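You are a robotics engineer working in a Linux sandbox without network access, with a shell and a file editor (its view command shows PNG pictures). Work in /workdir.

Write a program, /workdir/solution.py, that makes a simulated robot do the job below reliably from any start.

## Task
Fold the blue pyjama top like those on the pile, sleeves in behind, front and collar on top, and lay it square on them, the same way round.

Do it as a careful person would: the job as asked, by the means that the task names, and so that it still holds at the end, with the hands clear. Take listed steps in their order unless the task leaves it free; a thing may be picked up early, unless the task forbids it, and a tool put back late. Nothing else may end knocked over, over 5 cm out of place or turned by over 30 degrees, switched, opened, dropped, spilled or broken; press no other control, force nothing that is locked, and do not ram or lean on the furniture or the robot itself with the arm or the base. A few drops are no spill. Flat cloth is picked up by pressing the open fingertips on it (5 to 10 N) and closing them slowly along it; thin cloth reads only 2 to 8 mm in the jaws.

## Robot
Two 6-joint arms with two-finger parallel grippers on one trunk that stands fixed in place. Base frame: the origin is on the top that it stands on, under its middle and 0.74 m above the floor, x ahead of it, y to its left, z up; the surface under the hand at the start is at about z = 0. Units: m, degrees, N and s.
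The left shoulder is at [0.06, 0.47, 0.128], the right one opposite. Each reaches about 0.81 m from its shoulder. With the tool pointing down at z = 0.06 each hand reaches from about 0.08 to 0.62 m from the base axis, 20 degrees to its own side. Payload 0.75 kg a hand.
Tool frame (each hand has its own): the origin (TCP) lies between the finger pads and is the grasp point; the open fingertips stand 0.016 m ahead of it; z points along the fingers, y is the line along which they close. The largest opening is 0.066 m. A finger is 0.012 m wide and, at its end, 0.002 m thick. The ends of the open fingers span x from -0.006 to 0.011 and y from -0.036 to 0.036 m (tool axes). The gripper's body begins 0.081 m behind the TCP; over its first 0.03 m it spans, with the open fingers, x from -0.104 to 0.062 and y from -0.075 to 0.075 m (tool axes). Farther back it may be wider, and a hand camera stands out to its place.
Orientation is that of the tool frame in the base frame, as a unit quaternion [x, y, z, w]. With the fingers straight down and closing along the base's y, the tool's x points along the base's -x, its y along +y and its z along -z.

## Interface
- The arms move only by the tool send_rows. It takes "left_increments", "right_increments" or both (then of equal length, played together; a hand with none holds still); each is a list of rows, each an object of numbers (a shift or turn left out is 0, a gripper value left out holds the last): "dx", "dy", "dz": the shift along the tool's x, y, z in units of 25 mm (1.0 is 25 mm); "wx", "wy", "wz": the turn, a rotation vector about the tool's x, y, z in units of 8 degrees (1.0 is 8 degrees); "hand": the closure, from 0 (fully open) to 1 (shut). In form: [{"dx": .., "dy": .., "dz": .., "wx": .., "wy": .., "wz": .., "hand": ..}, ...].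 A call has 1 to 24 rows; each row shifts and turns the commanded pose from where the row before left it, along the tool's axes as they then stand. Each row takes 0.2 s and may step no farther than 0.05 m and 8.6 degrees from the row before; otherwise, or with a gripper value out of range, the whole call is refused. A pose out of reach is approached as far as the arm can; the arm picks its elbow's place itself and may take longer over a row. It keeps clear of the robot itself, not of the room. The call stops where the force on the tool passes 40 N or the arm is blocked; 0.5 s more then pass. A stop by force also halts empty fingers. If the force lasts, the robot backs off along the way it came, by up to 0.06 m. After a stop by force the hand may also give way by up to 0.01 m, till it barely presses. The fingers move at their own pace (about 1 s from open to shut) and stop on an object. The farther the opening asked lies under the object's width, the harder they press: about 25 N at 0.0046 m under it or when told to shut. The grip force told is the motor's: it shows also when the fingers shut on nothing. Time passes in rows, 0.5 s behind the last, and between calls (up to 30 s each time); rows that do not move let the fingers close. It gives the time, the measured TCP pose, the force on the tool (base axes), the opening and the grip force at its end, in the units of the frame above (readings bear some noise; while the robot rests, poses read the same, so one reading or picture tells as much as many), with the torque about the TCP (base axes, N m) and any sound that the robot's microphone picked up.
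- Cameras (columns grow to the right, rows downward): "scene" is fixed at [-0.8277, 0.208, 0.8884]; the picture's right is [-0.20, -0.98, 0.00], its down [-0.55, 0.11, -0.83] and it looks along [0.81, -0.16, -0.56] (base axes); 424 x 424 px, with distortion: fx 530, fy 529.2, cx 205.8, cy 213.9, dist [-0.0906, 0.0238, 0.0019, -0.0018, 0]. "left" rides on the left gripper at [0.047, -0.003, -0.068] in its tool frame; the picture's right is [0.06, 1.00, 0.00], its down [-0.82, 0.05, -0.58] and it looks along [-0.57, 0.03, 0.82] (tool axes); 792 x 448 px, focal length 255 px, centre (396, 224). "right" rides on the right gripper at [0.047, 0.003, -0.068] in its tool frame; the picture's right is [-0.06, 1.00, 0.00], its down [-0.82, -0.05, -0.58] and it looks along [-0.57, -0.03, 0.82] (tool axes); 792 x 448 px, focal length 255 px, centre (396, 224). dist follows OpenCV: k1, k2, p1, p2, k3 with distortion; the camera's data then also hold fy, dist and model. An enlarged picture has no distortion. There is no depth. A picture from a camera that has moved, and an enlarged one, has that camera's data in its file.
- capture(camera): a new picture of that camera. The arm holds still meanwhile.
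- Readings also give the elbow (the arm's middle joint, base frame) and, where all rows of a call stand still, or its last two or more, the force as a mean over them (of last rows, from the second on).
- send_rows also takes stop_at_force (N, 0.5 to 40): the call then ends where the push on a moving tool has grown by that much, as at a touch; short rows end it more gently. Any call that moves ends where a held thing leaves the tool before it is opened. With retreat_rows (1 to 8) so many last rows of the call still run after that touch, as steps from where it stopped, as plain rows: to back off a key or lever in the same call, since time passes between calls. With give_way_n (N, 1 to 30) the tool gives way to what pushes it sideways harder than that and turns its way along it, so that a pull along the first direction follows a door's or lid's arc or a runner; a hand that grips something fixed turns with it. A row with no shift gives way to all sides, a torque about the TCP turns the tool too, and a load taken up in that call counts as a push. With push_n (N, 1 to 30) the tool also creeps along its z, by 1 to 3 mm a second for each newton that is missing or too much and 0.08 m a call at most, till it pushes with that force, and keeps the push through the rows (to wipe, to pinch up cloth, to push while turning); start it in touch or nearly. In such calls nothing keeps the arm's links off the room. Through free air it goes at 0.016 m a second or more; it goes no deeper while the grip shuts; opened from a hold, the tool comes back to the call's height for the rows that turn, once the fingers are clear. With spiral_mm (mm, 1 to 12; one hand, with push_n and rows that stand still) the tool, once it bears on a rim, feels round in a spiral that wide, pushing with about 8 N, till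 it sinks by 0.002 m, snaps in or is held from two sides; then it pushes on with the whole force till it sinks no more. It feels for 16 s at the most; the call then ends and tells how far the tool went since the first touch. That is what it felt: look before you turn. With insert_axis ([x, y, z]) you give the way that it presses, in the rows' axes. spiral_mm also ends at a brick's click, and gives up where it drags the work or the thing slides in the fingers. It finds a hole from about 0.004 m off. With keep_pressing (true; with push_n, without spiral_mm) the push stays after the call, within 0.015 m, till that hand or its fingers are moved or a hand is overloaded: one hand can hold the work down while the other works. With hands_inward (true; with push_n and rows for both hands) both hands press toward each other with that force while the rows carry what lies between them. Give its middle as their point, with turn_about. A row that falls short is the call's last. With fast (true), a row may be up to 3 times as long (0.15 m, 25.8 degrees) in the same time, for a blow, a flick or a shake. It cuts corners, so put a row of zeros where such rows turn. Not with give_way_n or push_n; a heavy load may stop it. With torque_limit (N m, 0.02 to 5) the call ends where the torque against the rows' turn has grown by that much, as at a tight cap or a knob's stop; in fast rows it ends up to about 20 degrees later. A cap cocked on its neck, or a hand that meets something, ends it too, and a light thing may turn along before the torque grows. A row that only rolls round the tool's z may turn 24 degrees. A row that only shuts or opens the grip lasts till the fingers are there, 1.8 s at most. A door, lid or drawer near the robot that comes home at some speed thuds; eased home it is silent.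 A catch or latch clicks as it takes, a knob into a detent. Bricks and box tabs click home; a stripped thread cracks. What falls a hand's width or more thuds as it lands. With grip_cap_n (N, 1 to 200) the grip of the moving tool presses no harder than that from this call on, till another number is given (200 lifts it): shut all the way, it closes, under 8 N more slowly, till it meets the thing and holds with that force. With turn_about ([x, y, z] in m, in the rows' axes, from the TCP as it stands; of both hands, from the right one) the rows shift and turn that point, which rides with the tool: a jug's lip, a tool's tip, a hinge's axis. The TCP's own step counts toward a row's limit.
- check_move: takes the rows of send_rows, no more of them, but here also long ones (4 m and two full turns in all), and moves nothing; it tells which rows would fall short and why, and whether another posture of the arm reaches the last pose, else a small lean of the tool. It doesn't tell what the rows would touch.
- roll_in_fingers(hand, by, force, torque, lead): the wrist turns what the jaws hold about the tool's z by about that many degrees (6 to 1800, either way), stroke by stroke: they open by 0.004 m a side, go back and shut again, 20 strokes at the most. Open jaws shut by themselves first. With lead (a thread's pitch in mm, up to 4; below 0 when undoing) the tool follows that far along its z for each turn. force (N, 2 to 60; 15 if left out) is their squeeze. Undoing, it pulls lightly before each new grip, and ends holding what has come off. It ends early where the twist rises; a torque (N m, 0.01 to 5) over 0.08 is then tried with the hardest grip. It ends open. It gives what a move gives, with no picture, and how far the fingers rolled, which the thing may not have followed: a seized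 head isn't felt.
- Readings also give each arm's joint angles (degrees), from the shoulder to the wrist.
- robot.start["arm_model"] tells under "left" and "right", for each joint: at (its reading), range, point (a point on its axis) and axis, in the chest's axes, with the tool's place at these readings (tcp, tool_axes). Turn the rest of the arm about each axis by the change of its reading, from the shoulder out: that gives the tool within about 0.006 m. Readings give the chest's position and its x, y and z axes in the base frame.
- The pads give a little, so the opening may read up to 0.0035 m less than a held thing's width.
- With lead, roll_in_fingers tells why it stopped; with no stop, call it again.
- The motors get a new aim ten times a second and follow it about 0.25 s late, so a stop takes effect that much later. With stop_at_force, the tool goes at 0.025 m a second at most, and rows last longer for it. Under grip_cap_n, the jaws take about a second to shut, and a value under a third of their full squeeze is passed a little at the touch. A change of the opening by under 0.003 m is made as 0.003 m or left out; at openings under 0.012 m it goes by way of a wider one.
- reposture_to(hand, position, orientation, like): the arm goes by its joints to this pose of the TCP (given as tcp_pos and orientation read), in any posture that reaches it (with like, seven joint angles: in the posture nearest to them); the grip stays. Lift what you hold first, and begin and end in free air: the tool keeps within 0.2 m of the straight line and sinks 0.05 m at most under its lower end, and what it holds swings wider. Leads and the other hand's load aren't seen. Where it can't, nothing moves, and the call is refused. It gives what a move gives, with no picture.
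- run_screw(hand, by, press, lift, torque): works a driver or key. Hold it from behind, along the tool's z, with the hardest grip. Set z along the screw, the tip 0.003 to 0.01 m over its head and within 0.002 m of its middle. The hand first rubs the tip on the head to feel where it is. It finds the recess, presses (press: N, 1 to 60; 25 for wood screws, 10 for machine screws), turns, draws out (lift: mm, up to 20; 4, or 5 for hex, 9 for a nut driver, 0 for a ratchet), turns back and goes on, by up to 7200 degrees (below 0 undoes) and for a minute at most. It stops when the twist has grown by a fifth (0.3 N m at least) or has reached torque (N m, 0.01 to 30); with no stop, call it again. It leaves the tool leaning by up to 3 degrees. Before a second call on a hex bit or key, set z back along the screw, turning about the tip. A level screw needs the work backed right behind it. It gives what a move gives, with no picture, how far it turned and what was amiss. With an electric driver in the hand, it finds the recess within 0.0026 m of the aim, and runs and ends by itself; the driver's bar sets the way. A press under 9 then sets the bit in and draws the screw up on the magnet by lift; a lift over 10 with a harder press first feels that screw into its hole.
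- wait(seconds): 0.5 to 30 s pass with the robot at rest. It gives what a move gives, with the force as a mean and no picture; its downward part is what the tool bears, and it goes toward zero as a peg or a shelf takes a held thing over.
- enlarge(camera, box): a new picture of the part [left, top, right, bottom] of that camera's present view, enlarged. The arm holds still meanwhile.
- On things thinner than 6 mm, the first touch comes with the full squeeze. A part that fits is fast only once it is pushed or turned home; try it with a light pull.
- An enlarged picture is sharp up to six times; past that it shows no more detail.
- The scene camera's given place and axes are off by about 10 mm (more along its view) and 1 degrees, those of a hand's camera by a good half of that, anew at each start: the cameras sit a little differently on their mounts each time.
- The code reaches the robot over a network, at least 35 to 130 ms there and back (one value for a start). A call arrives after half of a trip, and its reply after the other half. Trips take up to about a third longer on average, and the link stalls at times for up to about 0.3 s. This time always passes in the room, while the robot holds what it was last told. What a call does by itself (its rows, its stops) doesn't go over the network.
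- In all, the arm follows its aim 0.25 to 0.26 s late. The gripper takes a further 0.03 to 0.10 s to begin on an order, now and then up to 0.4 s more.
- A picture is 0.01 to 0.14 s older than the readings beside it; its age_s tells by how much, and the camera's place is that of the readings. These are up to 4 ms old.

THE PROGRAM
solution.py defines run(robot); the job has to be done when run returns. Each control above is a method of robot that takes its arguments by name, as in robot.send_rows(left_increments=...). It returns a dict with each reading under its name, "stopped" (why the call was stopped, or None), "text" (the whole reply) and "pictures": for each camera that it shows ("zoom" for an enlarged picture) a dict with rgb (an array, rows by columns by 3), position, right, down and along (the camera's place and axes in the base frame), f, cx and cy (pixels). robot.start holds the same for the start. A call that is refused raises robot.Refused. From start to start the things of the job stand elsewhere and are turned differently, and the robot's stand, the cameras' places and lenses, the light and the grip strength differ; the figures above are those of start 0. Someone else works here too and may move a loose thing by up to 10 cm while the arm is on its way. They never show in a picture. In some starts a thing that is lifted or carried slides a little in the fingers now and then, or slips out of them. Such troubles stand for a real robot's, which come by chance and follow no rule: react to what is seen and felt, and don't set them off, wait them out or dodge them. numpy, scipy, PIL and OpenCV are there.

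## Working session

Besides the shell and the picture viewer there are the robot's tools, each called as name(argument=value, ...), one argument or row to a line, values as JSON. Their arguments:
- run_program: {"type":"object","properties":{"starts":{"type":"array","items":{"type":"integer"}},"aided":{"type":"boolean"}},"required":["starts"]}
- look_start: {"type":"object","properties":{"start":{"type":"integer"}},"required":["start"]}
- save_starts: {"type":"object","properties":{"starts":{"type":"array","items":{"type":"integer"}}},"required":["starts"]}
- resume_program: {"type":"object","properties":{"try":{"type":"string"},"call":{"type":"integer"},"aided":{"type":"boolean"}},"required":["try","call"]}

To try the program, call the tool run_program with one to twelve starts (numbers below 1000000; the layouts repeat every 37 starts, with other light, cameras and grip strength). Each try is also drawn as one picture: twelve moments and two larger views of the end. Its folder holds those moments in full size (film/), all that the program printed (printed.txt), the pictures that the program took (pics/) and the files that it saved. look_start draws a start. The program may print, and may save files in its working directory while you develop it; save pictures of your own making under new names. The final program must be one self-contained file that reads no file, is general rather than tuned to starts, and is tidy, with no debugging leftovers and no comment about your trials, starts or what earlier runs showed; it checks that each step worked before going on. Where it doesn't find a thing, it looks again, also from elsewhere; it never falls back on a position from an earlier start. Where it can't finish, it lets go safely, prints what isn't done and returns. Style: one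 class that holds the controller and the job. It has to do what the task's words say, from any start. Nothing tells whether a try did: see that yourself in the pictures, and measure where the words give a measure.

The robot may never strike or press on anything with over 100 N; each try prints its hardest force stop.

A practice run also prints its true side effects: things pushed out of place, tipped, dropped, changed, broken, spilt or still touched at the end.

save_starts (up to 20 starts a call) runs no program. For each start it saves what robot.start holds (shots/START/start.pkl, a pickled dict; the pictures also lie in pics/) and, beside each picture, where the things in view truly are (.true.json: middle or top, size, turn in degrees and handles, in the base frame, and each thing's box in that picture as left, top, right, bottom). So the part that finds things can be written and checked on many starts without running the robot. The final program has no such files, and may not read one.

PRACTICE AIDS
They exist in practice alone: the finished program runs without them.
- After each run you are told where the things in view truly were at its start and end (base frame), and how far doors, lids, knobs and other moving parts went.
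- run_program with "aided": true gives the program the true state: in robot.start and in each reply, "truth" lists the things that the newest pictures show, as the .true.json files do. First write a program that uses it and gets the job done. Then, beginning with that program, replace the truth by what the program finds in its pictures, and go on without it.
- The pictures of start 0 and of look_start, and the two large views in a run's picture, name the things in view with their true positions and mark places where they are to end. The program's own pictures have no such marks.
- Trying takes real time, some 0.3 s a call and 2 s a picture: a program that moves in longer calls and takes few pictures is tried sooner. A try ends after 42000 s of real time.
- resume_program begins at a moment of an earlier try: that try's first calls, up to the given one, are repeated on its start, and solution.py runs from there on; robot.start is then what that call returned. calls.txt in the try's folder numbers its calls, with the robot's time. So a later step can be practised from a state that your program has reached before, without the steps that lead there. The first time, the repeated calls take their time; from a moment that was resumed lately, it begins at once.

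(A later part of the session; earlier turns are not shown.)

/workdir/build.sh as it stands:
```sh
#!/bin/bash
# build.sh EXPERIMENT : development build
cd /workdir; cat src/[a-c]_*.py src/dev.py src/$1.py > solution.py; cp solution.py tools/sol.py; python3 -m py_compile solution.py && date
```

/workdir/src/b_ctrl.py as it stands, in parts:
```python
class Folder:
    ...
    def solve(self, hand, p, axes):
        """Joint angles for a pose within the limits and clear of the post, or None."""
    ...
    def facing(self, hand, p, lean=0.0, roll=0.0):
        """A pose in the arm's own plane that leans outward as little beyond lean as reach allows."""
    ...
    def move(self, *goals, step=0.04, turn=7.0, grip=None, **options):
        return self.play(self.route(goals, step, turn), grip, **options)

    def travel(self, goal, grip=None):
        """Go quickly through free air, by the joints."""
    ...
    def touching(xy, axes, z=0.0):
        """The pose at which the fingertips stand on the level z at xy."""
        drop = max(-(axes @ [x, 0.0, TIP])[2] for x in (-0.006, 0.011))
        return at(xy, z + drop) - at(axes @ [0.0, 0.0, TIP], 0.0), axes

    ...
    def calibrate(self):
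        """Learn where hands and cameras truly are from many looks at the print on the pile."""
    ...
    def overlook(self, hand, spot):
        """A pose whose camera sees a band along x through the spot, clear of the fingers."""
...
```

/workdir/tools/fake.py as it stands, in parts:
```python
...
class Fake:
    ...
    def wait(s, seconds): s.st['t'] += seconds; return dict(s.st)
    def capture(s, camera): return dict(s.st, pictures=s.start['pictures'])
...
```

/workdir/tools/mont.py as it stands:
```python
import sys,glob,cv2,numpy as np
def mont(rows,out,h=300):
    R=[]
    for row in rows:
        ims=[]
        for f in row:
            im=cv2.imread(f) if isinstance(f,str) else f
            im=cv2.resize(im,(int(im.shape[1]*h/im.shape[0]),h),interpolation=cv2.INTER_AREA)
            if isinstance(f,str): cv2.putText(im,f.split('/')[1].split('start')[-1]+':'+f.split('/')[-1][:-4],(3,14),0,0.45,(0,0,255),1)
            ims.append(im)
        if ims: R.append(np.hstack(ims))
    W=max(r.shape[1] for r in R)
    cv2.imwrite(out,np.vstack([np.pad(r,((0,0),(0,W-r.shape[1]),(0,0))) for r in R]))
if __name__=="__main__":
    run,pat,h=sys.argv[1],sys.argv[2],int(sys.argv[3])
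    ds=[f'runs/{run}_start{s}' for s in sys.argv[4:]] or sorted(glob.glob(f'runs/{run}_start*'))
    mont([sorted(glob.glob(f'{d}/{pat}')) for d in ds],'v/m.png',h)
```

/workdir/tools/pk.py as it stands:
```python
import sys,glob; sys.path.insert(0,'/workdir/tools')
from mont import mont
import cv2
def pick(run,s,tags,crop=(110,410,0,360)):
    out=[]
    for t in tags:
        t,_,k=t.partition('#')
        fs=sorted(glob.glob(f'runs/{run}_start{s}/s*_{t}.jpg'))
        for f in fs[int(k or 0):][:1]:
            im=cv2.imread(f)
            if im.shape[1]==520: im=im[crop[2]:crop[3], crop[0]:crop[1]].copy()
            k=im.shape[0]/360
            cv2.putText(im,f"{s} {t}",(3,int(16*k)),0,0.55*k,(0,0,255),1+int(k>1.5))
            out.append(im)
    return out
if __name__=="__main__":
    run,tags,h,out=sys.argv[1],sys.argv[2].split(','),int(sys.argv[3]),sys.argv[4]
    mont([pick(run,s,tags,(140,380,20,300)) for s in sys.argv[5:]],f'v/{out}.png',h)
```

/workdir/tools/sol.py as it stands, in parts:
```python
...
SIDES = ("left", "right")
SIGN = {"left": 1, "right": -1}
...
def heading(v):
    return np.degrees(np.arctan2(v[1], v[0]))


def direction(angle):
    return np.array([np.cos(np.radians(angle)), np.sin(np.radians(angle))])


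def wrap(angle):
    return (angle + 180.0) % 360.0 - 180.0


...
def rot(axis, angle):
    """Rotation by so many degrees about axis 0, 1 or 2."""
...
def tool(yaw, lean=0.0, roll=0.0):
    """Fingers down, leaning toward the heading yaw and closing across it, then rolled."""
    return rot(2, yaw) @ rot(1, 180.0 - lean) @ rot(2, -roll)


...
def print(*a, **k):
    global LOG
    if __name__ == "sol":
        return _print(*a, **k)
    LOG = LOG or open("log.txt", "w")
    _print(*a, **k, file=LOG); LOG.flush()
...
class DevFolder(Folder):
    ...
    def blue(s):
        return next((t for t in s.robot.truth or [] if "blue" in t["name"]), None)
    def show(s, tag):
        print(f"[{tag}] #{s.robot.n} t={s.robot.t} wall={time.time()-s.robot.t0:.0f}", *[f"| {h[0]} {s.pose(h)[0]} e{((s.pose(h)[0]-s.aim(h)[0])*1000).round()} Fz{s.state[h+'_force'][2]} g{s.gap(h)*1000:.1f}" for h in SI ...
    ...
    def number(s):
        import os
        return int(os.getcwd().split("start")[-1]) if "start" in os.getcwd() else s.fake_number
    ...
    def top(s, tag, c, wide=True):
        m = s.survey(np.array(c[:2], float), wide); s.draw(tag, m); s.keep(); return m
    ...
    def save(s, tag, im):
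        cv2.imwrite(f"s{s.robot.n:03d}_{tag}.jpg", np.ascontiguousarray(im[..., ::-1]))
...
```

View /workdir/v/m.png

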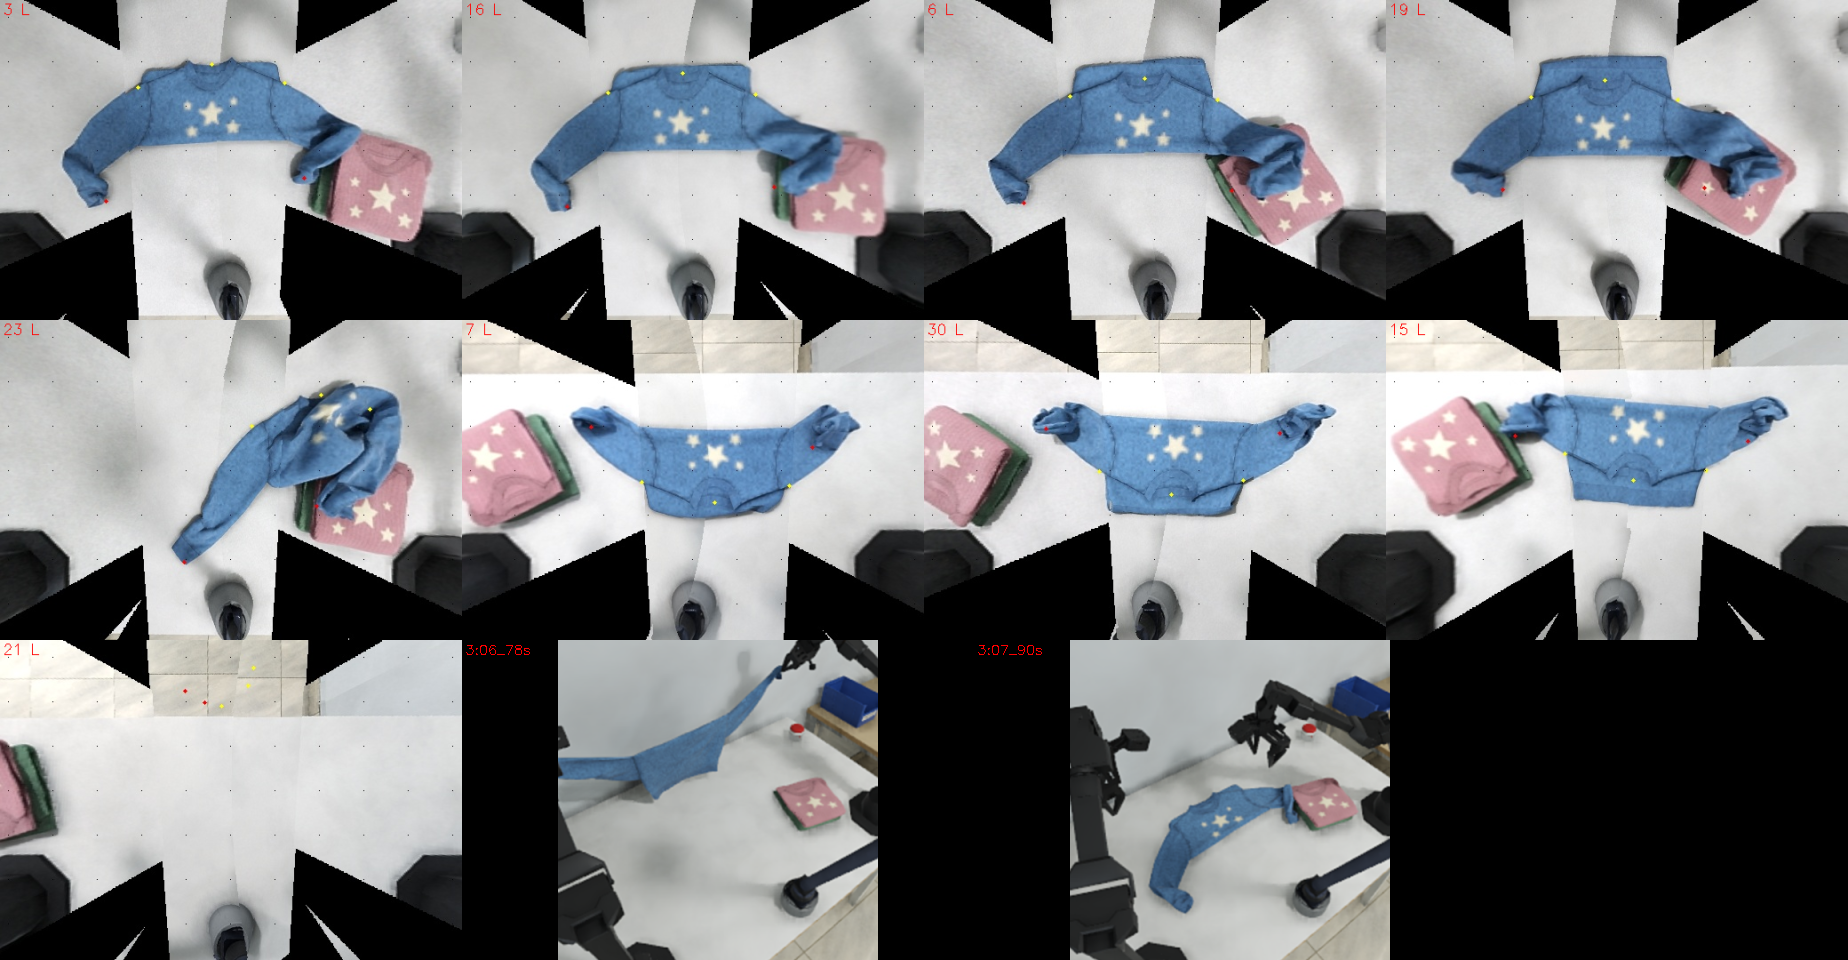

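```bash
cd /workdir && ls runs/008_start*/log.txt | head -3; for d in $(ls -d runs/008_start* | head -3); do cut -c1-200 $d/log.txt | sed -n 1,22p; done; grep -v truth runs/011_start23/log.txt | cut -c1-220 | sed -n 3,8p; grep -h "^\[cuffs" runs/01[01]*/log.txt | sed 's/.*wall=[0-9]*//' | awk '{print}' | grep -o "g[0-9.]*" | tr '\n' ' '
```

```text
runs/008_start0/log.txt
runs/008_start1/log.txt
runs/008_start10/log.txt
[cal] #72 t=54.2 wall=64 | l [0.299 0.362 0.32 ] e[-1.  2.  0.] Fz-5.2 g65.9 | r [ 0.33  -0.529  0.358] e[ 2.  0. -1.] Fz0.1 g65.9
[0.06  0.055 0.053 0.04  0.102 0.093 0.033 0.031 0.037 0.042 0.06  0.063] [   0.159   -0.26  -101.244] [array([[307., 163.],
       [494., 173.]]), array([[322., 181.],
       [501., 172.]])]
[heap] #75 t=56.4 wall=67 | l [0.253 0.361 0.299] e[ 3. -1. -1.] Fz4.1 g65.9 | r [ 0.249 -0.081  0.3  ] e[-1. -3. -0.] Fz-6.6 g65.9
      truth [[0.2, 0.235, 0.004], [0.214, 0.025, 0.002], [0.168, 0.127, 0.001], [0.153, 0.139, 0.001]] [0.245, 0.11, 0.002] 0.16 0.102
[pinched] #78 t=65.3 wall=262 | l [0.203 0.221 0.023] e[ 3. -4. 10.] Fz9.1 g5.4 | r [0.214 0.033 0.019] e[ 0. -3.  7.] Fz11.6 g5.4
[w60] #80 t=69.4 wall=405 | l [0.33  0.349 0.501] e[ 0. -1.  1.] Fz-8.4 g4.9 | r [ 0.327 -0.246  0.502] e[-3.  4.  2.] Fz-8.0 g4.6
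      truth [[0.324, 0.353, 0.483], [0.323, -0.242, 0.483], [0.323, -0.122, 0.269], [0.337, 0.197, 0.247]] [0.324, 0.035, 0.197] 0.18 0.522
[wide] #82 t=70.8 wall=449 | l [0.336 0.409 0.503] e[ 6. -1.  3.] Fz4.7 g4.9 | r [ 0.332 -0.302  0.501] e[2. 8. 1.] Fz6.2 g4.6
      truth [[0.328, 0.414, 0.485], [0.33, -0.298, 0.482], [0.339, -0.116, 0.298], [0.338, 0.211, 0.285]] [0.332, 0.044, 0.246] 0.17 0.52
[shaken] #84 t=74.6 wall=561 | l [0.328 0.412 0.502] e[-2.  2.  2.] Fz-7.0 g4.9 | r [ 0.322 -0.309  0.505] e[-8.  1.  5.] Fz-8.0 g4.6
      truth [[0.322, 0.417, 0.483], [0.322, -0.305, 0.486], [0.314, -0.118, 0.305], [0.311, 0.211, 0.288]] [0.31, 0.043, 0.252] 0.38 0.524
[laid] #86 t=78.7 wall=694 | l [0.516 0.389 0.033] e[-4. -1.  3.] Fz1.8 g4.9 | r [ 0.514 -0.289  0.038] e[-6.  1.  8.] Fz0.9 g4.6
      truth [[0.501, 0.397, 0.013], [0.505, -0.282, 0.018], [0.348, -0.102, 0.001], [0.331, 0.205, 0.001]] [0.317, 0.047, 0.002] 0.57 0.057
[end] #91 t=84.0 wall=818 | l [0.306 0.322 0.354] e[ 6.  2. -6.] Fz-5.0 g65.9 | r [ 0.303 -0.216  0.353] e[ 3.  4. -7.] Fz-4.8 g65.9
      truth [[0.514, 0.407, 0.016], [0.507, -0.291, 0.002], [0.348, -0.102, 0.001], [0.331, 0.205, 0.001]] [0.317, 0.047, 0.002] 0.58 0.045
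[end] #92 t=84.0 wall=819 | l [0.306 0.322 0.354] e[ 6.  2. -6.] Fz-5.0 g65.9 | r [ 0.303 -0.216  0.353] e[ 3.  4. -7.] Fz-4.8 g65.9
      truth [[0.514, 0.407, 0.016], [0.507, -0.291, 0.002], [0.348, -0.102, 0.001], [0.331, 0.205, 0.001]] [0.317, 0.047, 0.002] 0.58 0.045
[cal] #73 t=56.8 wall=66 | l [0.332 0.515 0.355] e[ 2. -1. -5.] Fz1.2 g65.9 | r [ 0.298 -0.357  0.319] e[-2.  3. -1.] Fz-5.5 g65.9
[0.059 0.035 0.043 0.086 0.058 0.024 0.075 0.056 0.088 0.033 0.073 0.068 0.032 0.044 0.06 ] [ 0.29   0.268 69.582] [array([[330., 180.],
       [501., 190.]]), array([[301., 171.],
       [486., 161.]])]
[heap] #76 t=58.9 wall=70 | l [0.245 0.043 0.292] e[-5.  0. -8.] Fz-6.4 g65.9 | r [ 0.253 -0.395  0.3  ] e[3. 2. 0.] Fz4.0 g65.9
      truth [[0.315, -0.271, 0.004], [0.288, -0.063, 0.002], [0.341, -0.161, 0.001], [0.356, -0.173, 0.001]] [0.262, -0.15, 0.002] 0.16 0.102
[pinched] #79 t=70.2 wall=277 | l [ 0.285 -0.073  0.019] e[-4.  1.  8.] Fz7.6 g5.9 | r [ 0.322 -0.262  0.02 ] e[ 8. -0.  8.] Fz8.7 g5.1
[w60] #82 t=77.3 wall=525 | l [0.331 0.245 0.494] e[ 1. -5. -6.] Fz-5.3 g5.5 | r [ 0.325 -0.354  0.499] e[-5. -4. -1.] Fz-7.2 g4.7
      truth [[0.339, -0.353, 0.493], [0.334, 0.245, 0.478], [0.352, 0.119, 0.266], [0.331, -0.205, 0.252]] [0.341, -0.04, 0.199] 0.17 0.511
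[wide] #84 t=78.9 wall=577 | l [0.333 0.304 0.498] e[ 3. -6. -2.] Fz4.1 g5.5 | r [ 0.333 -0.411  0.5  ] e[ 3. -1.  0.] Fz7.4 g4.7
      truth [[0.347, -0.413, 0.493], [0.336, 0.303, 0.481], [0.352, 0.116, 0.305], [0.337, -0.213, 0.291]] [0.348, -0.045, 0.253] 0.15 0.514
[shaken] #86 t=82.7 wall=721 | l [0.32  0.308 0.506] e[-10.  -2.   6.] Fz-6.5 g5.5 | r [ 0.322 -0.42   0.499] e[ -8. -10.  -1.] Fz-7.6 g4.7
      truth [[0.337, -0.421, 0.492], [0.324, 0.307, 0.489], [0.307, 0.114, 0.32], [0.291, -0.217, 0.302]] [0.276, -0.047, 0.272] 0.3 0.521
[laid] #88 t=87.5 wall=935 | l [0.222 0.293 0.087] e[ 2.  3. -3.] Fz0.1 g5.1 | r [ 0.226 -0.394  0.095] e[ 6. -4.  5.] Fz0.4 g4.7
      truth [[0.235, -0.393, 0.084], [0.22, 0.297, 0.072], [0.44, 0.115, 0.006], [0.437, -0.221, 0.001]] [0.488, -0.053, 0.002] 0.57 0.1
[end] #93 t=92.6 wall=1030 | l [0.297 0.22  0.363] e[-3.  0.  3.] Fz-6.4 g65.5 | r [ 0.302 -0.324  0.361] e[ 2. -4.  1.] Fz-7.0 g65.9
      truth [[0.2, -0.42, 0.019], [0.216, 0.294, 0.062], [0.441, 0.115, 0.001], [0.437, -0.221, 0.001]] [0.488, -0.053, 0.002] 0.62 0.091
[end] #94 t=92.6 wall=1031 | l [0.297 0.22  0.363] e[-3.  0.  3.] Fz-6.4 g65.5 | r [ 0.302 -0.324  0.361] e[ 2. -4.  1.] Fz-7.0 g65.9
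      truth [[0.2, -0.42, 0.019], [0.216, 0.294, 0.062], [0.441, 0.115, 0.001], [0.437, -0.221, 0.001]] [0.488, -0.053, 0.002] 0.62 0.091
[cal] #73 t=54.0 wall=63 | l [0.297 0.361 0.32 ] e[-3.  1. -0.] Fz-5.5 g66.0 | r [ 0.328 -0.53   0.359] e[ 1. -2. -1.] Fz1.2 g66.0
[0.075 0.051 0.052 0.035 0.046 0.085 0.06  0.097 0.112 0.06  0.052 0.091 0.094 0.07  0.115] [  0.199  -0.267 -61.893] [array([[318., 163.],
       [506., 173.]]), array([[290., 179.],
       [487., 166.]])]
[heap] #76 t=56.3 wall=66 | l [0.252 0.268 0.298] e[ 2. -2. -2.] Fz4.8 g66.0 | r [ 0.247 -0.172  0.297] e[-3. -2. -3.] Fz-3.6 g66.0
      truth [[0.204, 0.141, 0.004], [0.205, -0.069, 0.002], [0.165, 0.035, 0.001], [0.151, 0.049, 0.001]] [0.241, 0.014, 0.002] 0.16 0.103
[pinched] #79 t=69.3 wall=369 | l [0.207 0.128 0.021] e[ 2. -2.  9.] Fz9.3 g3.7 | r [ 0.204 -0.061  0.019] e[-2. -3.  7.] Fz7.6 g6.0
[w60] #81 t=73.3 wall=501 | l [0.327 0.348 0.503] e[-3. -2.  3.] Fz-7.7 g3.4 | r [ 0.325 -0.249  0.505] e[-5.  1.  5.] Fz-8.3 g5.0
      truth [[0.334, 0.35, 0.489], [0.33, -0.247, 0.487], [0.341, -0.15, 0.26], [0.373, 0.168, 0.221]] [0.351, 0.002, 0.179] 0.21 0.521
[wide] #83 t=74.9 wall=553 | l [0.333 0.431 0.504] e[ 3. -4.  4.] Fz6.7 g3.4 | r [ 0.332 -0.331  0.504] e[2. 4. 4.] Fz7.7 g5.0
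      truth [[0.34, 0.436, 0.489], [0.338, -0.328, 0.486], [0.345, -0.143, 0.306], [0.356, 0.183, 0.285]] [0.343, 0.016, 0.253] 0.17 0.519
[shaken] #85 t=78.5 wall=655 | l [0.322 0.433 0.498] e[-8. -2. -2.] Fz-8.6 g3.4 | r [ 0.322 -0.337  0.509] e[-8. -2.  9.] Fz-9.3 g5.0
      truth [[0.33, 0.437, 0.483], [0.328, -0.334, 0.491], [0.333, -0.147, 0.313], [0.345, 0.178, 0.289]] [0.331, 0.012, 0.259] 0.17 0.524
[laid] #87 t=82.6 wall=802 | l [0.516 0.419 0.036] e[-4.  4.  6.] Fz0.4 g3.4 | r [ 0.515 -0.316  0.038] e[-5. -1.  8.] Fz0.5 g5.0
      truth [[0.519, 0.424, 0.019], [0.513, -0.31, 0.018], [0.339, -0.135, 0.01], [0.332, 0.176, 0.005]] [0.346, 0.018, 0.008] 0.53 0.05
[end] #92 t=88.0 wall=948 | l [0.307 0.317 0.358] e[ 7. -3. -2.] Fz-3.3 g66.0 | r [ 0.304 -0.218  0.356] e[ 4.  2. -4.] Fz-4.2 g66.0
      truth [[0.539, 0.42, 0.019], [0.519, -0.32, 0.004], [0.339, -0.135, 0.01], [0.332, 0.176, 0.005]] [0.346, 0.018, 0.008] 0.55 0.043
[end] #93 t=88.0 wall=948 | l [0.307 0.317 0.358] e[ 7. -3. -2.] Fz-3.3 g66.0 | r [ 0.304 -0.218  0.356] e[ 4.  2. -4.] Fz-4.2 g66.0
      truth [[0.539, 0.42, 0.019], [0.519, -0.32, 0.004], [0.339, -0.135, 0.01], [0.332, 0.176, 0.005]] [0.346, 0.018, 0.008] 0.55 0.043
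[heap] #79 t=67.6 wall=64 | l [0.134 0.534 0.313] e[ 1. -0.  2.] Fz4.5 g66.0 | r [ 0.132 -0.094  0.449] e[-1.  8. -8.] Fz6.3 g66.0
   #81 send_rows []: left hand out of reach, approached as far as the arm can: row 4 (row 4: the arm would meet the robot's body; short by 0.017 m and 0.0 degrees)
[cuffs False] #82 t=74.9 wall=142 | l [0.114 0.302 0.036] e[ 6. -4. 11.] Fz5.4 g0.0 | r [0.218 0.14  0.02 ] e[ 3. -3.  7.] Fz9.6 g4.8
[L] #92 t=93.3 wall=425 | l [0.332 0.366 0.376] e[10. -3.  4.] Fz2.2 g66.0 | r [ 0.322 -0.06   0.288] e[-1. -2.  2.] Fz-6.2 g65.7
L origin [ 0.242 -0.18 ] u [ 0.935 -0.354] len 0.217 neck 0.222 shoulders [0.101 0.231] [ 0.18  -0.054] hem v -0.14398580262646551 0.1085923106623108
shift -0.001249495198976741
g6.6 g4.7 g5.0 g3.5 g4.8 g5.1 g6.5 g5.4 g0.0 g4.8 g6.0 g4.3 g2.5 g3.1 g6.7 g4.4 g5.0 g4.7 g5.6 g3.4 g3.5 g4.3 g4.8 g4.8 g6.2 g4.3 g5.1 g3.5 g5.3 g3.6 g4.4 g6.5 g3.5 g6.0 g0.0 g4.8 g6.2 g4.3 g3.1 g4.5 g6.7 g4.8 g5.0 g4.7 g3.2 g6.2 g5.1 g5.1 
```

```bash
cd /workdir && cat > src/e9.py <<'E'
PLAN = {7: (1, 0, 0.0, 0), 11: (1, 3, 0.04, 0), 13: (1, 5, 0.055, 0), 25: (1, 8, 0.055, 0), 30: (0, 5, 0.08, 0), 32: (1, 8, 0.055, 20), 21: (1, 11, 0.055, 30), 20: (0, 10, 0.085, 20),
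        33: None, 5: None, 22: None, 17: None}
def experiment(f):
    V = PLAN[f.number()]
    f.calibrate(); f.show("cal"); print(V, f.pile)
    f.top("heap", f.blue()["centre"], True); f.top("edge", (0.4, 0.0), True)
    sg = 1 if f.pile[1] > 0 else -1; hand = SIDES[sg < 0]; other = SIDES[sg > 0]
    f.travel({other: f.facing(other, [0.33, 0.52 * SIGN[other], 0.36], 20)})
    def truth(guess):
        f.travel({hand: f.overlook(hand, guess[:2])}); f.state = f.robot.wait(seconds=0.5)
        out = f.robot.capture(camera=hand); T = {t["name"].split()[1]: np.r_[t["centre"][:2], t["yaw"]] for t in out["truth"] if "folded" in t["name"]}
        f.save("pile", out["pictures"][hand]["rgb"]); return T["pink"], T.get("green", T["pink"])
    P, G = truth(f.pile)
    if V is None: return
    wide, kappa, d, alpha = V
    for want, L in ((90, 0.10), (-90, 0.10), (180, 0.06), (0, 0.06)):
        n = direction(G[2] + 90 * round((want - G[2]) / 90)); t = np.array([-n[1], n[0]])
        p0 = G[:2] + 0.102 * n + d * t; fdir = rot(2, alpha)[:2, :2] @ -n
        def pose(s, back=0.0, z=0.012):
            a = np.degrees(kappa * s); M = rot(2, a)[:2, :2]
            c = G[:2] + (s * fdir if not kappa else (np.eye(2) - M) @ np.array([-fdir[1], fdir[0]]) / kappa)
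            return f.touching(c + M @ (p0 + back * n - G[:2]), tool(heading(-n) + a, 30, 0), z), np.r_[c, G[2] + a]
        try:
            poses = [pose(0, 0.04, 0.12)[0], pose(0, 0.04)[0]] + [pose(s)[0] for s in np.linspace(0, L, 6)] + [pose(L, 0.025)[0], pose(L, 0.04, 0.12)[0]]
            qs = [f.solve(hand, *p) for p in poses]
            if any(q is None for q in qs) or np.abs(np.diff(qs, axis=0)).max() > 90: print("skip", want); continue
            f.travel({hand: poses[0]}, 0 if wide else 1); f.move({hand: poses[1]})
            f.move(*[{hand: p} for p in poses[2:-2]], step=0.015); f.show("pushed"); f.move(*[{hand: p} for p in poses[-2:]])
        except GiveUp as e: print(e); continue
        want_end = pose(L)[1]; P2, G2 = truth(want_end); loc = lambda a, b: np.r_[(a[:2] - b[:2]) @ -n, (a[:2] - b[:2]) @ -t, wrap(a[2] - b[2])]
        print("RESULT", V, want, "planned", loc(want_end, G), "green", loc(G2, G), "pink", loc(P2, P)); P, G = P2, G2
E
./build.sh e9
```

```text
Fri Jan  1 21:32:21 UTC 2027
```

run_program(
  starts=[7,11,13,25,30,32,21,20,33,5,22,17],
  aided=true,
)

```text
start 7: the program ran to its end; ended at 111 s after 113 calls; force stops 0; side effects: pyjama pile was pushed out of place; picture: runs/012_start7/film.png
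truly, at the start (base frame, m): blue pyjama top middle [0.28, -0.08, 0.028], its own corners (two of the hem, then the upper outer ends) [[0.293, -0.174, 0.004], [0.201, 0.015, 0.002], [0.283, -0.062, 0.001], [0.301, -0.068, 0.001]], the middle of its top edge [0.204, -0.076, 0.002], 15% lying open; folded pink pyjama top middle [0.305, 0.389, 0.039], turned 118.0 degrees; folded green pyjama top middle [0.313, 0.37, 0.013], turned 115.0 degrees
truly, at the end (base frame, m): blue pyjama top middle [0.28, -0.08, 0.028], its own corners (two of the hem, then the upper outer ends) [[0.293, -0.174, 0.004], [0.201, 0.015, 0.002], [0.283, -0.062, 0.001], [0.301, -0.068, 0.001]], the middle of its top edge [0.204, -0.076, 0.002], 15% lying open; folded pink pyjama top middle [0.346, 0.283, 0.039], turned 129.0 degrees; folded green pyjama top middle [0.344, 0.27, 0.013], turned 128.0 degrees
truly, parts that move: dial turns from 0 (shut) to 355 (open) degrees: 0 at the start, 0 to 0 on the way, 0 at the end

start 11: the program ran to its end; ended at 125 s after 120 calls; force stops 0; side effects: pyjama pile was pushed out of place; picture: runs/012_start11/film.png
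truly, at the start (base frame, m): blue pyjama top middle [0.237, 0.094, 0.028], its own corners (two of the hem, then the upper outer ends) [[0.217, 0.0, 0.004], [0.195, 0.209, 0.002], [0.245, 0.109, 0.001], [0.26, 0.097, 0.001]], the middle of its top edge [0.167, 0.123, 0.002], 16% lying open; folded pink pyjama top middle [0.295, 0.447, 0.039], turned 77.0 degrees; folded green pyjama top middle [0.283, 0.438, 0.013], turned 74.0 degrees
truly, at the end (base frame, m): blue pyjama top middle [0.237, 0.094, 0.028], its own corners (two of the hem, then the upper outer ends) [[0.217, 0.0, 0.004], [0.195, 0.209, 0.002], [0.245, 0.109, 0.001], [0.26, 0.097, 0.001]], the middle of its top edge [0.167, 0.123, 0.002], 16% lying open; folded pink pyjama top middle [0.292, 0.429, 0.039], turned 143.0 degrees; folded green pyjama top middle [0.288, 0.418, 0.013], turned 141.0 degrees

start 13: the program ran to its end; ended at 104 s after 113 calls; force stops 0; side effects: pyjama pile was pushed out of place; picture: runs/012_start13/film.png
truly, at the start (base frame, m): blue pyjama top middle [0.308, 0.023, 0.028], its own corners (two of the hem, then the upper outer ends) [[0.283, -0.07, 0.004], [0.271, 0.14, 0.002], [0.317, 0.038, 0.001], [0.331, 0.025, 0.001]], the middle of its top edge [0.239, 0.056, 0.002], 16% lying open; folded pink pyjama top middle [0.319, 0.517, 0.039], turned 111.0 degrees; folded green pyjama top middle [0.329, 0.498, 0.013], turned 108.0 degrees
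truly, at the end (base frame, m): blue pyjama top middle [0.308, 0.023, 0.028], its own corners (two of the hem, then the upper outer ends) [[0.283, -0.07, 0.004], [0.271, 0.14, 0.002], [0.317, 0.038, 0.001], [0.331, 0.025, 0.001]], the middle of its top edge [0.239, 0.056, 0.002], 16% lying open; folded pink pyjama top middle [0.443, 0.495, 0.039], turned -160.0 degrees; folded green pyjama top middle [0.415, 0.492, 0.013], turned 168.0 degrees

start 25: the program ran to its end; ended at 98 s after 107 calls; force stops 0; side effects: pyjama pile was pushed out of place; picture: runs/012_start25/film.png
truly, at the start (base frame, m): blue pyjama top middle [0.304, 0.0, 0.028], its own corners (two of the hem, then the upper outer ends) [[0.28, -0.093, 0.004], [0.266, 0.117, 0.002], [0.312, 0.015, 0.001], [0.327, 0.003, 0.001]], the middle of its top edge [0.235, 0.032, 0.002], 16% lying open; folded pink pyjama top middle [0.327, 0.395, 0.039], turned 59.0 degrees; folded green pyjama top middle [0.311, 0.392, 0.013], turned 56.0 degrees
truly, at the end (base frame, m): blue pyjama top middle [0.304, 0.0, 0.028], its own corners (two of the hem, then the upper outer ends) [[0.28, -0.093, 0.004], [0.266, 0.117, 0.002], [0.312, 0.015, 0.001], [0.327, 0.003, 0.001]], the middle of its top edge [0.235, 0.032, 0.002], 16% lying open; folded pink pyjama top middle [0.293, 0.459, 0.039], turned 151.0 degrees; folded green pyjama top middle [0.289, 0.444, 0.013], turned 149.0 degrees

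start 30: the program ran to its end; ended at 106 s after 113 calls; force stops 0; side effects: pyjama pile was pushed out of place; picture: runs/012_start30/film.png
truly, at the start (base frame, m): blue pyjama top middle [0.266, -0.006, 0.028], its own corners (two of the hem, then the upper outer ends) [[0.256, -0.101, 0.004], [0.211, 0.104, 0.002], [0.272, 0.01, 0.001], [0.289, 0.0, 0.001]], the middle of its top edge [0.193, 0.015, 0.002], 16% lying open; folded pink pyjama top middle [0.313, 0.413, 0.039], turned 59.0 degrees; folded green pyjama top middle [0.297, 0.41, 0.013], turned 56.0 degrees
truly, at the end (base frame, m): blue pyjama top middle [0.266, -0.006, 0.028], its own corners (two of the hem, then the upper outer ends) [[0.256, -0.101, 0.004], [0.211, 0.104, 0.002], [0.272, 0.01, 0.001], [0.289, 0.0, 0.001]], the middle of its top edge [0.193, 0.015, 0.002], 16% lying open; folded pink pyjama top middle [0.378, 0.527, 0.039], turned 154.0 degrees; folded green pyjama top middle [0.351, 0.493, 0.013], turned 128.0 degrees
truly, parts that move: dial turns from 0 (shut) to 355 (open) degrees: 0 at the start, 0 to 0 on the way, 0 at the end

start 32: the program ran to its end; ended at 134 s after 121 calls; force stops 0; side effects: pyjama pile was pushed out of place; picture: runs/012_start32/film.png
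truly, at the start (base frame, m): blue pyjama top middle [0.263, -0.088, 0.028], its own corners (two of the hem, then the upper outer ends) [[0.272, -0.184, 0.004], [0.189, 0.009, 0.002], [0.267, -0.071, 0.001], [0.284, -0.078, 0.001]], the middle of its top edge [0.188, -0.081, 0.002], 15% lying open; folded pink pyjama top middle [0.315, 0.423, 0.039], turned 94.0 degrees; folded green pyjama top middle [0.317, 0.409, 0.013], turned 91.0 degrees
truly, at the end (base frame, m): blue pyjama top middle [0.263, -0.088, 0.028], its own corners (two of the hem, then the upper outer ends) [[0.272, -0.184, 0.004], [0.189, 0.009, 0.002], [0.267, -0.071, 0.001], [0.284, -0.078, 0.001]], the middle of its top edge [0.188, -0.081, 0.002], 15% lying open; folded pink pyjama top middle [0.27, 0.573, 0.039], turned 178.0 degrees; folded green pyjama top middle [0.277, 0.548, 0.013], turned 173.0 degrees

start 21: the program ran to its end; ended at 92 s after 106 calls; force stops 0; side effects: pyjama pile was pushed out of place; picture: runs/012_start21/film.png
truly, at the start (base frame, m): blue pyjama top middle [0.277, 0.083, 0.028], its own corners (two of the hem, then the upper outer ends) [[0.279, -0.013, 0.004], [0.209, 0.185, 0.002], [0.281, 0.099, 0.001], [0.299, 0.091, 0.001]], the middle of its top edge [0.202, 0.095, 0.002], 16% lying open; folded pink pyjama top middle [0.299, 0.515, 0.039], turned 107.0 degrees; folded green pyjama top middle [0.308, 0.496, 0.013], turned 105.0 degrees
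truly, at the end (base frame, m): blue pyjama top middle [0.277, 0.083, 0.028], its own corners (two of the hem, then the upper outer ends) [[0.279, -0.013, 0.004], [0.209, 0.185, 0.002], [0.281, 0.099, 0.001], [0.299, 0.091, 0.001]], the middle of its top edge [0.202, 0.095, 0.002], 16% lying open; folded pink pyjama top middle [0.38, 0.528, 0.039], turned 141.0 degrees; folded green pyjama top middle [0.365, 0.509, 0.013], turned 141.0 degrees

start 20: the program ran to its end; ended at 107 s after 114 calls; force stops 0; side effects: pyjama pile was pushed out of place; picture: runs/012_start20/film.png
truly, at the start (base frame, m): blue pyjama top middle [0.28, -0.152, 0.028], its own corners (two of the hem, then the upper outer ends) [[0.251, -0.243, 0.004], [0.248, -0.034, 0.002], [0.289, -0.137, 0.001], [0.303, -0.151, 0.001]], the middle of its top edge [0.213, -0.117, 0.002], 16% lying open; folded pink pyjama top middle [0.334, 0.342, 0.039], turned 113.0 degrees; folded green pyjama top middle [0.344, 0.323, 0.013], turned 110.0 degrees
truly, at the end (base frame, m): blue pyjama top middle [0.28, -0.152, 0.028], its own corners (two of the hem, then the upper outer ends) [[0.251, -0.243, 0.004], [0.248, -0.034, 0.002], [0.289, -0.137, 0.001], [0.303, -0.151, 0.001]], the middle of its top edge [0.213, -0.117, 0.002], 16% lying open; folded pink pyjama top middle [0.359, 0.316, 0.039], turned -162.0 degrees; folded green pyjama top middle [0.342, 0.321, 0.013], turned 112.0 degrees

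start 33: the program ran to its end; ended at 76 s after 96 calls; force stops 0; side effects: none; picture: runs/012_start33/film.png
truly, at the start (base frame, m): blue pyjama top middle [0.142, -0.128, 0.028], its own corners (two of the hem, then the upper outer ends) [[0.104, -0.216, 0.004], [0.122, -0.007, 0.002], [0.152, -0.114, 0.001], [0.165, -0.129, 0.001]], the middle of its top edge [0.079, -0.086, 0.002], 15% lying open; folded pink pyjama top middle [0.064, 0.244, 0.039], turned 92.0 degrees
truly, at the end (base frame, m): blue pyjama top middle [0.142, -0.128, 0.028], its own corners (two of the hem, then the upper outer ends) [[0.104, -0.216, 0.004], [0.122, -0.007, 0.002], [0.152, -0.114, 0.001], [0.165, -0.129, 0.001]], the middle of its top edge [0.079, -0.086, 0.002], 15% lying open; folded pink pyjama top middle [0.064, 0.244, 0.039], turned 92.0 degrees; folded green pyjama top middle [0.064, 0.229, 0.013], turned 90.0 degrees

start 5: the program ran to its end; ended at 77 s after 93 calls; force stops 0; side effects: none; picture: runs/012_start5/film.png
truly, at the start (base frame, m): blue pyjama top middle [0.138, -0.219, 0.028], its own corners (two of the hem, then the upper outer ends) [[0.1, -0.307, 0.004], [0.118, -0.098, 0.002], [0.148, -0.205, 0.001], [0.161, -0.22, 0.001]], the middle of its top edge [0.074, -0.177, 0.002], 16% lying open; folded pink pyjama top middle [0.195, 0.204, 0.039], turned 72.0 degrees; folded green pyjama top middle [0.182, 0.197, 0.013], turned 69.0 degrees
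truly, at the end (base frame, m): blue pyjama top middle [0.138, -0.219, 0.028], its own corners (two of the hem, then the upper outer ends) [[0.1, -0.307, 0.004], [0.118, -0.098, 0.002], [0.148, -0.205, 0.001], [0.161, -0.22, 0.001]], the middle of its top edge [0.074, -0.177, 0.002], 16% lying open; folded pink pyjama top middle [0.195, 0.204, 0.039], turned 72.0 degrees; folded green pyjama top middle [0.182, 0.197, 0.013], turned 69.0 degrees

start 22: the program ran to its end; ended at 74 s after 93 calls; force stops 0; side effects: none; picture: runs/012_start22/film.png
truly, at the start (base frame, m): blue pyjama top middle [0.153, -0.102, 0.028], its own corners (two of the hem, then the upper outer ends) [[0.118, -0.191, 0.004], [0.129, 0.018, 0.002], [0.163, -0.088, 0.001], [0.176, -0.102, 0.001]], the middle of its top edge [0.088, -0.062, 0.002], 16% lying open; folded pink pyjama top middle [0.156, 0.224, 0.039], turned 109.0 degrees
truly, at the end (base frame, m): blue pyjama top middle [0.153, -0.102, 0.028], its own corners (two of the hem, then the upper outer ends) [[0.118, -0.191, 0.004], [0.129, 0.018, 0.002], [0.163, -0.088, 0.001], [0.176, -0.102, 0.001]], the middle of its top edge [0.088, -0.062, 0.002], 16% lying open; folded pink pyjama top middle [0.156, 0.224, 0.039], turned 109.0 degrees; folded green pyjama top middle [0.166, 0.205, 0.013], turned 106.0 degrees

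start 17: the program ran to its end; ended at 73 s after 92 calls; force stops 0; side effects: none; picture: runs/012_start17/film.png
truly, at the start (base frame, m): blue pyjama top middle [0.265, -0.226, 0.028], its own corners (two of the hem, then the upper outer ends) [[0.217, -0.308, 0.004], [0.262, -0.103, 0.002], [0.278, -0.213, 0.001], [0.289, -0.23, 0.001]], the middle of its top edge [0.208, -0.176, 0.002], 16% lying open; folded pink pyjama top middle [0.173, 0.273, 0.039], turned 117.0 degrees; folded green pyjama top middle [0.181, 0.254, 0.013], turned 114.0 degrees
truly, at the end (base frame, m): blue pyjama top middle [0.265, -0.226, 0.028], its own corners (two of the hem, then the upper outer ends) [[0.217, -0.308, 0.004], [0.262, -0.103, 0.002], [0.278, -0.213, 0.001], [0.289, -0.23, 0.001]], the middle of its top edge [0.208, -0.176, 0.002], 16% lying open; folded pink pyjama top middle [0.173, 0.273, 0.039], turned 117.0 degrees; folded green pyjama top middle [0.181, 0.254, 0.013], turned 114.0 degrees
```

```bash
cd /workdir && for s in 7 11 13 25 30 32 21 20; do echo == $s; grep -h "RESULT\|skip\|stopped\|reach\|Error" runs/012_start$s/log.txt | cut -c1-220; done; grep -h pushed runs/012_start11/log.txt; python3 - <<'E'
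import sys; sys.path.insert(0,'tools')
from pk import *
mont([sum([pick('012',s,['heap'],(0,520,0,360)) for s in ss],[]) for ss in ((33,5,22,17),(21,20,13,7))],'v/m.png',320)
E
```

```text
== 7
RESULT (1, 0, 0.0, 0) 90 planned [0.1 0.  0. ] green [ 0.101 -0.008  9.   ] pink [ 0.109 -0.002  7.   ]
skip -90
RESULT (1, 0, 0.0, 0) 180 planned [0.06 0.   0.  ] green [ 0.056 -0.001  2.   ] pink [ 0.056 -0.001  2.   ]
RESULT (1, 0, 0.0, 0) 0 planned [ 0.06 -0.    0.  ] green [ 0.062 -0.001  2.   ] pink [ 0.062 -0.     2.   ]
== 11
   #95 send_rows []: left hand out of reach, approached as far as the arm can: row 13 (row 13: the arm would meet the robot's body; short by 0.005 m and 1.0 degrees)
RESULT (1, 3, 0.04, 0) 90 planned [ 0.099  0.015 17.189] green [ 0.092  0.034 23.   ] pink [ 0.094  0.017 22.   ]
RESULT (1, 3, 0.04, 0) -90 planned [ 0.099  0.015 17.189] green [ 0.092 -0.013 22.   ] pink [ 0.093 -0.017 22.   ]
RESULT (1, 3, 0.04, 0) 180 planned [ 0.06   0.005 10.313] green [ 0.05   0.014 14.   ] pink [ 0.056  0.01  15.   ]
RESULT (1, 3, 0.04, 0) 0 planned [ 0.06   0.005 10.313] green [0.065 0.009 8.   ] pink [0.068 0.009 7.   ]
== 13
   #96 send_rows []: left hand out of reach, approached as far as the arm can: row 1 (row 1: the arm would meet the robot's body; short by 0.006 m and 0.0 degrees)
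RESULT (1, 5, 0.055, 0) 90 planned [ 0.096  0.024 28.648] green [ 0.095  0.014 29.   ] pink [ 0.108  0.028 30.   ]
RESULT (1, 5, 0.055, 0) -90 planned [ 0.096  0.024 28.648] green [ 0.087  0.024 31.   ] pink [ 0.08   0.028 31.   ]
   #108 send_rows []: left hand out of reach, approached as far as the arm can: row 3 (row 3: the arm would meet the robot's body; short by 0.024 m and 1.0 degrees)
RESULT (1, 5, 0.055, 0) 180 planned [ 0.059  0.009 17.189] green [0.001 0.    0.   ] pink [ 0.031  0.    28.   ]
skip 0
== 25
   #96 send_rows []: left hand out of reach, approached as far as the arm can: row 16 (row 16: the arm would meet the robot's body; short by 0.012 m and 3.0 degrees)
   #97 send_rows []: left hand out of reach, approached as far as the arm can: row 1 (row 1: the arm would meet the robot's body; short by 0.019 m and 0.0 degrees)
RESULT (1, 8, 0.055, 0) 90 planned [ 0.09   0.038 45.837] green [ 0.081  0.029 33.   ] pink [ 0.084  0.02  34.   ]
RESULT (1, 8, 0.055, 0) -90 planned [ 0.09   0.038 45.837] green [ 0.135  0.003 60.   ] pink [ 0.145  0.006 58.   ]
skip 180
skip 0
== 30
   #95 send_rows []: left hand out of reach, approached as far as the arm can: row 15 (row 15: the arm would meet the robot's body; short by 0.009 m and 2.0 degrees)
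   #96 send_rows []: left hand out of reach, approached as far as the arm can: row 1 (row 1: the arm would meet the robot's body; short by 0.01 m and 4.0 degrees)
RESULT (0, 5, 0.08, 0) 90 planned [ 0.096  0.024 28.648] green [0.008 0.006 4.   ] pink [ 0.032  0.044 26.   ]
RESULT (0, 5, 0.08, 0) -90 planned [ 0.096  0.024 28.648] green [ 0.069  0.012 41.   ] pink [ 0.113  0.048 42.   ]
RESULT (0, 5, 0.08, 0) 180 planned [ 0.059  0.009 17.189] green [ 0.035  0.021 27.   ] pink [ 0.039  0.036 27.   ]
skip 0
== 32
   #96 send_rows []: left hand out of reach, approached as far as the arm can: row 6 (row 6: the arm would meet the robot's body; short by 0.004 m and 1.0 degrees)
   #97 send_rows []: left hand out of reach, approached as far as the arm can: row 1 (row 1: the arm would meet the robot's body; short by 0.019 m and 7.0 degrees)
RESULT (1, 8, 0.055, 20) 90 planned [ 0.071  0.066 45.837] green [0.035 0.021 5.   ] pink [0.047 0.036 2.   ]
RESULT (1, 8, 0.055, 20) -90 planned [ 0.071  0.066 45.837] green [ 0.072  0.04  28.   ] pink [ 0.098  0.045 33.   ]
RESULT (1, 8, 0.055, 20) 180 planned [ 0.049  0.033 27.502] green [ 0.049  0.022 18.   ] pink [ 0.047  0.024 18.   ]
RESULT (1, 8, 0.055, 20) 0 planned [ 0.049  0.033 27.502] green [ 0.071 -0.022 31.   ] pink [ 0.077 -0.012 31.   ]
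== 21
   #95 send_rows []: left hand out of reach, approached as far as the arm can: row 8 (row 8: the arm would meet the robot's body; short by 0.01 m and 4.0 degrees)
   #96 send_rows []: left hand out of reach, approached as far as the arm can: row 1 (row 1: the arm would meet the robot's body; short by 0.014 m and 7.0 degrees)
RESULT (1, 11, 0.055, 30) 90 planned [ 0.045  0.084 63.025] green [ 0.038  0.017 14.   ] pink [ 0.048  0.035 11.   ]
skip -90
RESULT (1, 11, 0.055, 30) 180 planned [ 0.039  0.044 37.815] green [ 0.049  0.024 22.   ] pink [ 0.055  0.027 23.   ]
skip 0
== 20
   #95 send_rows []: left hand out of reach, approached as far as the arm can: row 3 (row 3: the arm would meet the robot's body; short by 0.025 m and 0.0 degrees)
RESULT (0, 10, 0.085, 20) 90 planned [ 0.063  0.072 57.296] green [ 0.001 -0.     1.   ] pink [ 0.017  0.041 53.   ]
skip -90
RESULT (0, 10, 0.085, 20) 180 planned [ 0.047  0.036 34.377] green [0. 0. 0.] pink [0.001 0.003 2.   ]
RESULT (0, 10, 0.085, 20) 0 planned [ 0.047  0.036 34.377] green [0.002 0.    1.   ] pink [ 0.027  0.018 30.   ]
[pushed] #95 t=86.2 wall=68 | l [0.23  0.453 0.031] e[ 2.  4. -0.] Fz-2.0 g65.9 | r [ 0.332 -0.522  0.356] e[ 2. -2. -4.] Fz2.8 g65.9
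[pushed] #102 t=98.3 wall=78 | l [0.346 0.351 0.029] e[ 1. -1. -3.] Fz-1.4 g65.9 | r [ 0.331 -0.522  0.356] e[ 1. -2. -4.] Fz1.9 g65.9
[pushed] #109 t=110.4 wall=93 | l [0.281 0.372 0.033] e[-1.  6.  2.] Fz1.1 g65.9 | r [ 0.33  -0.522  0.357] e[ 0. -2. -3.] Fz0.7 g65.9
[pushed] #116 t=120.9 wall=101 | l [0.325 0.539 0.027] e[ 3.  3. -4.] Fz-1.3 g65.9 | r [ 0.33  -0.522  0.358] e[-0. -2. -2.] Fz-0.1 g65.9
```

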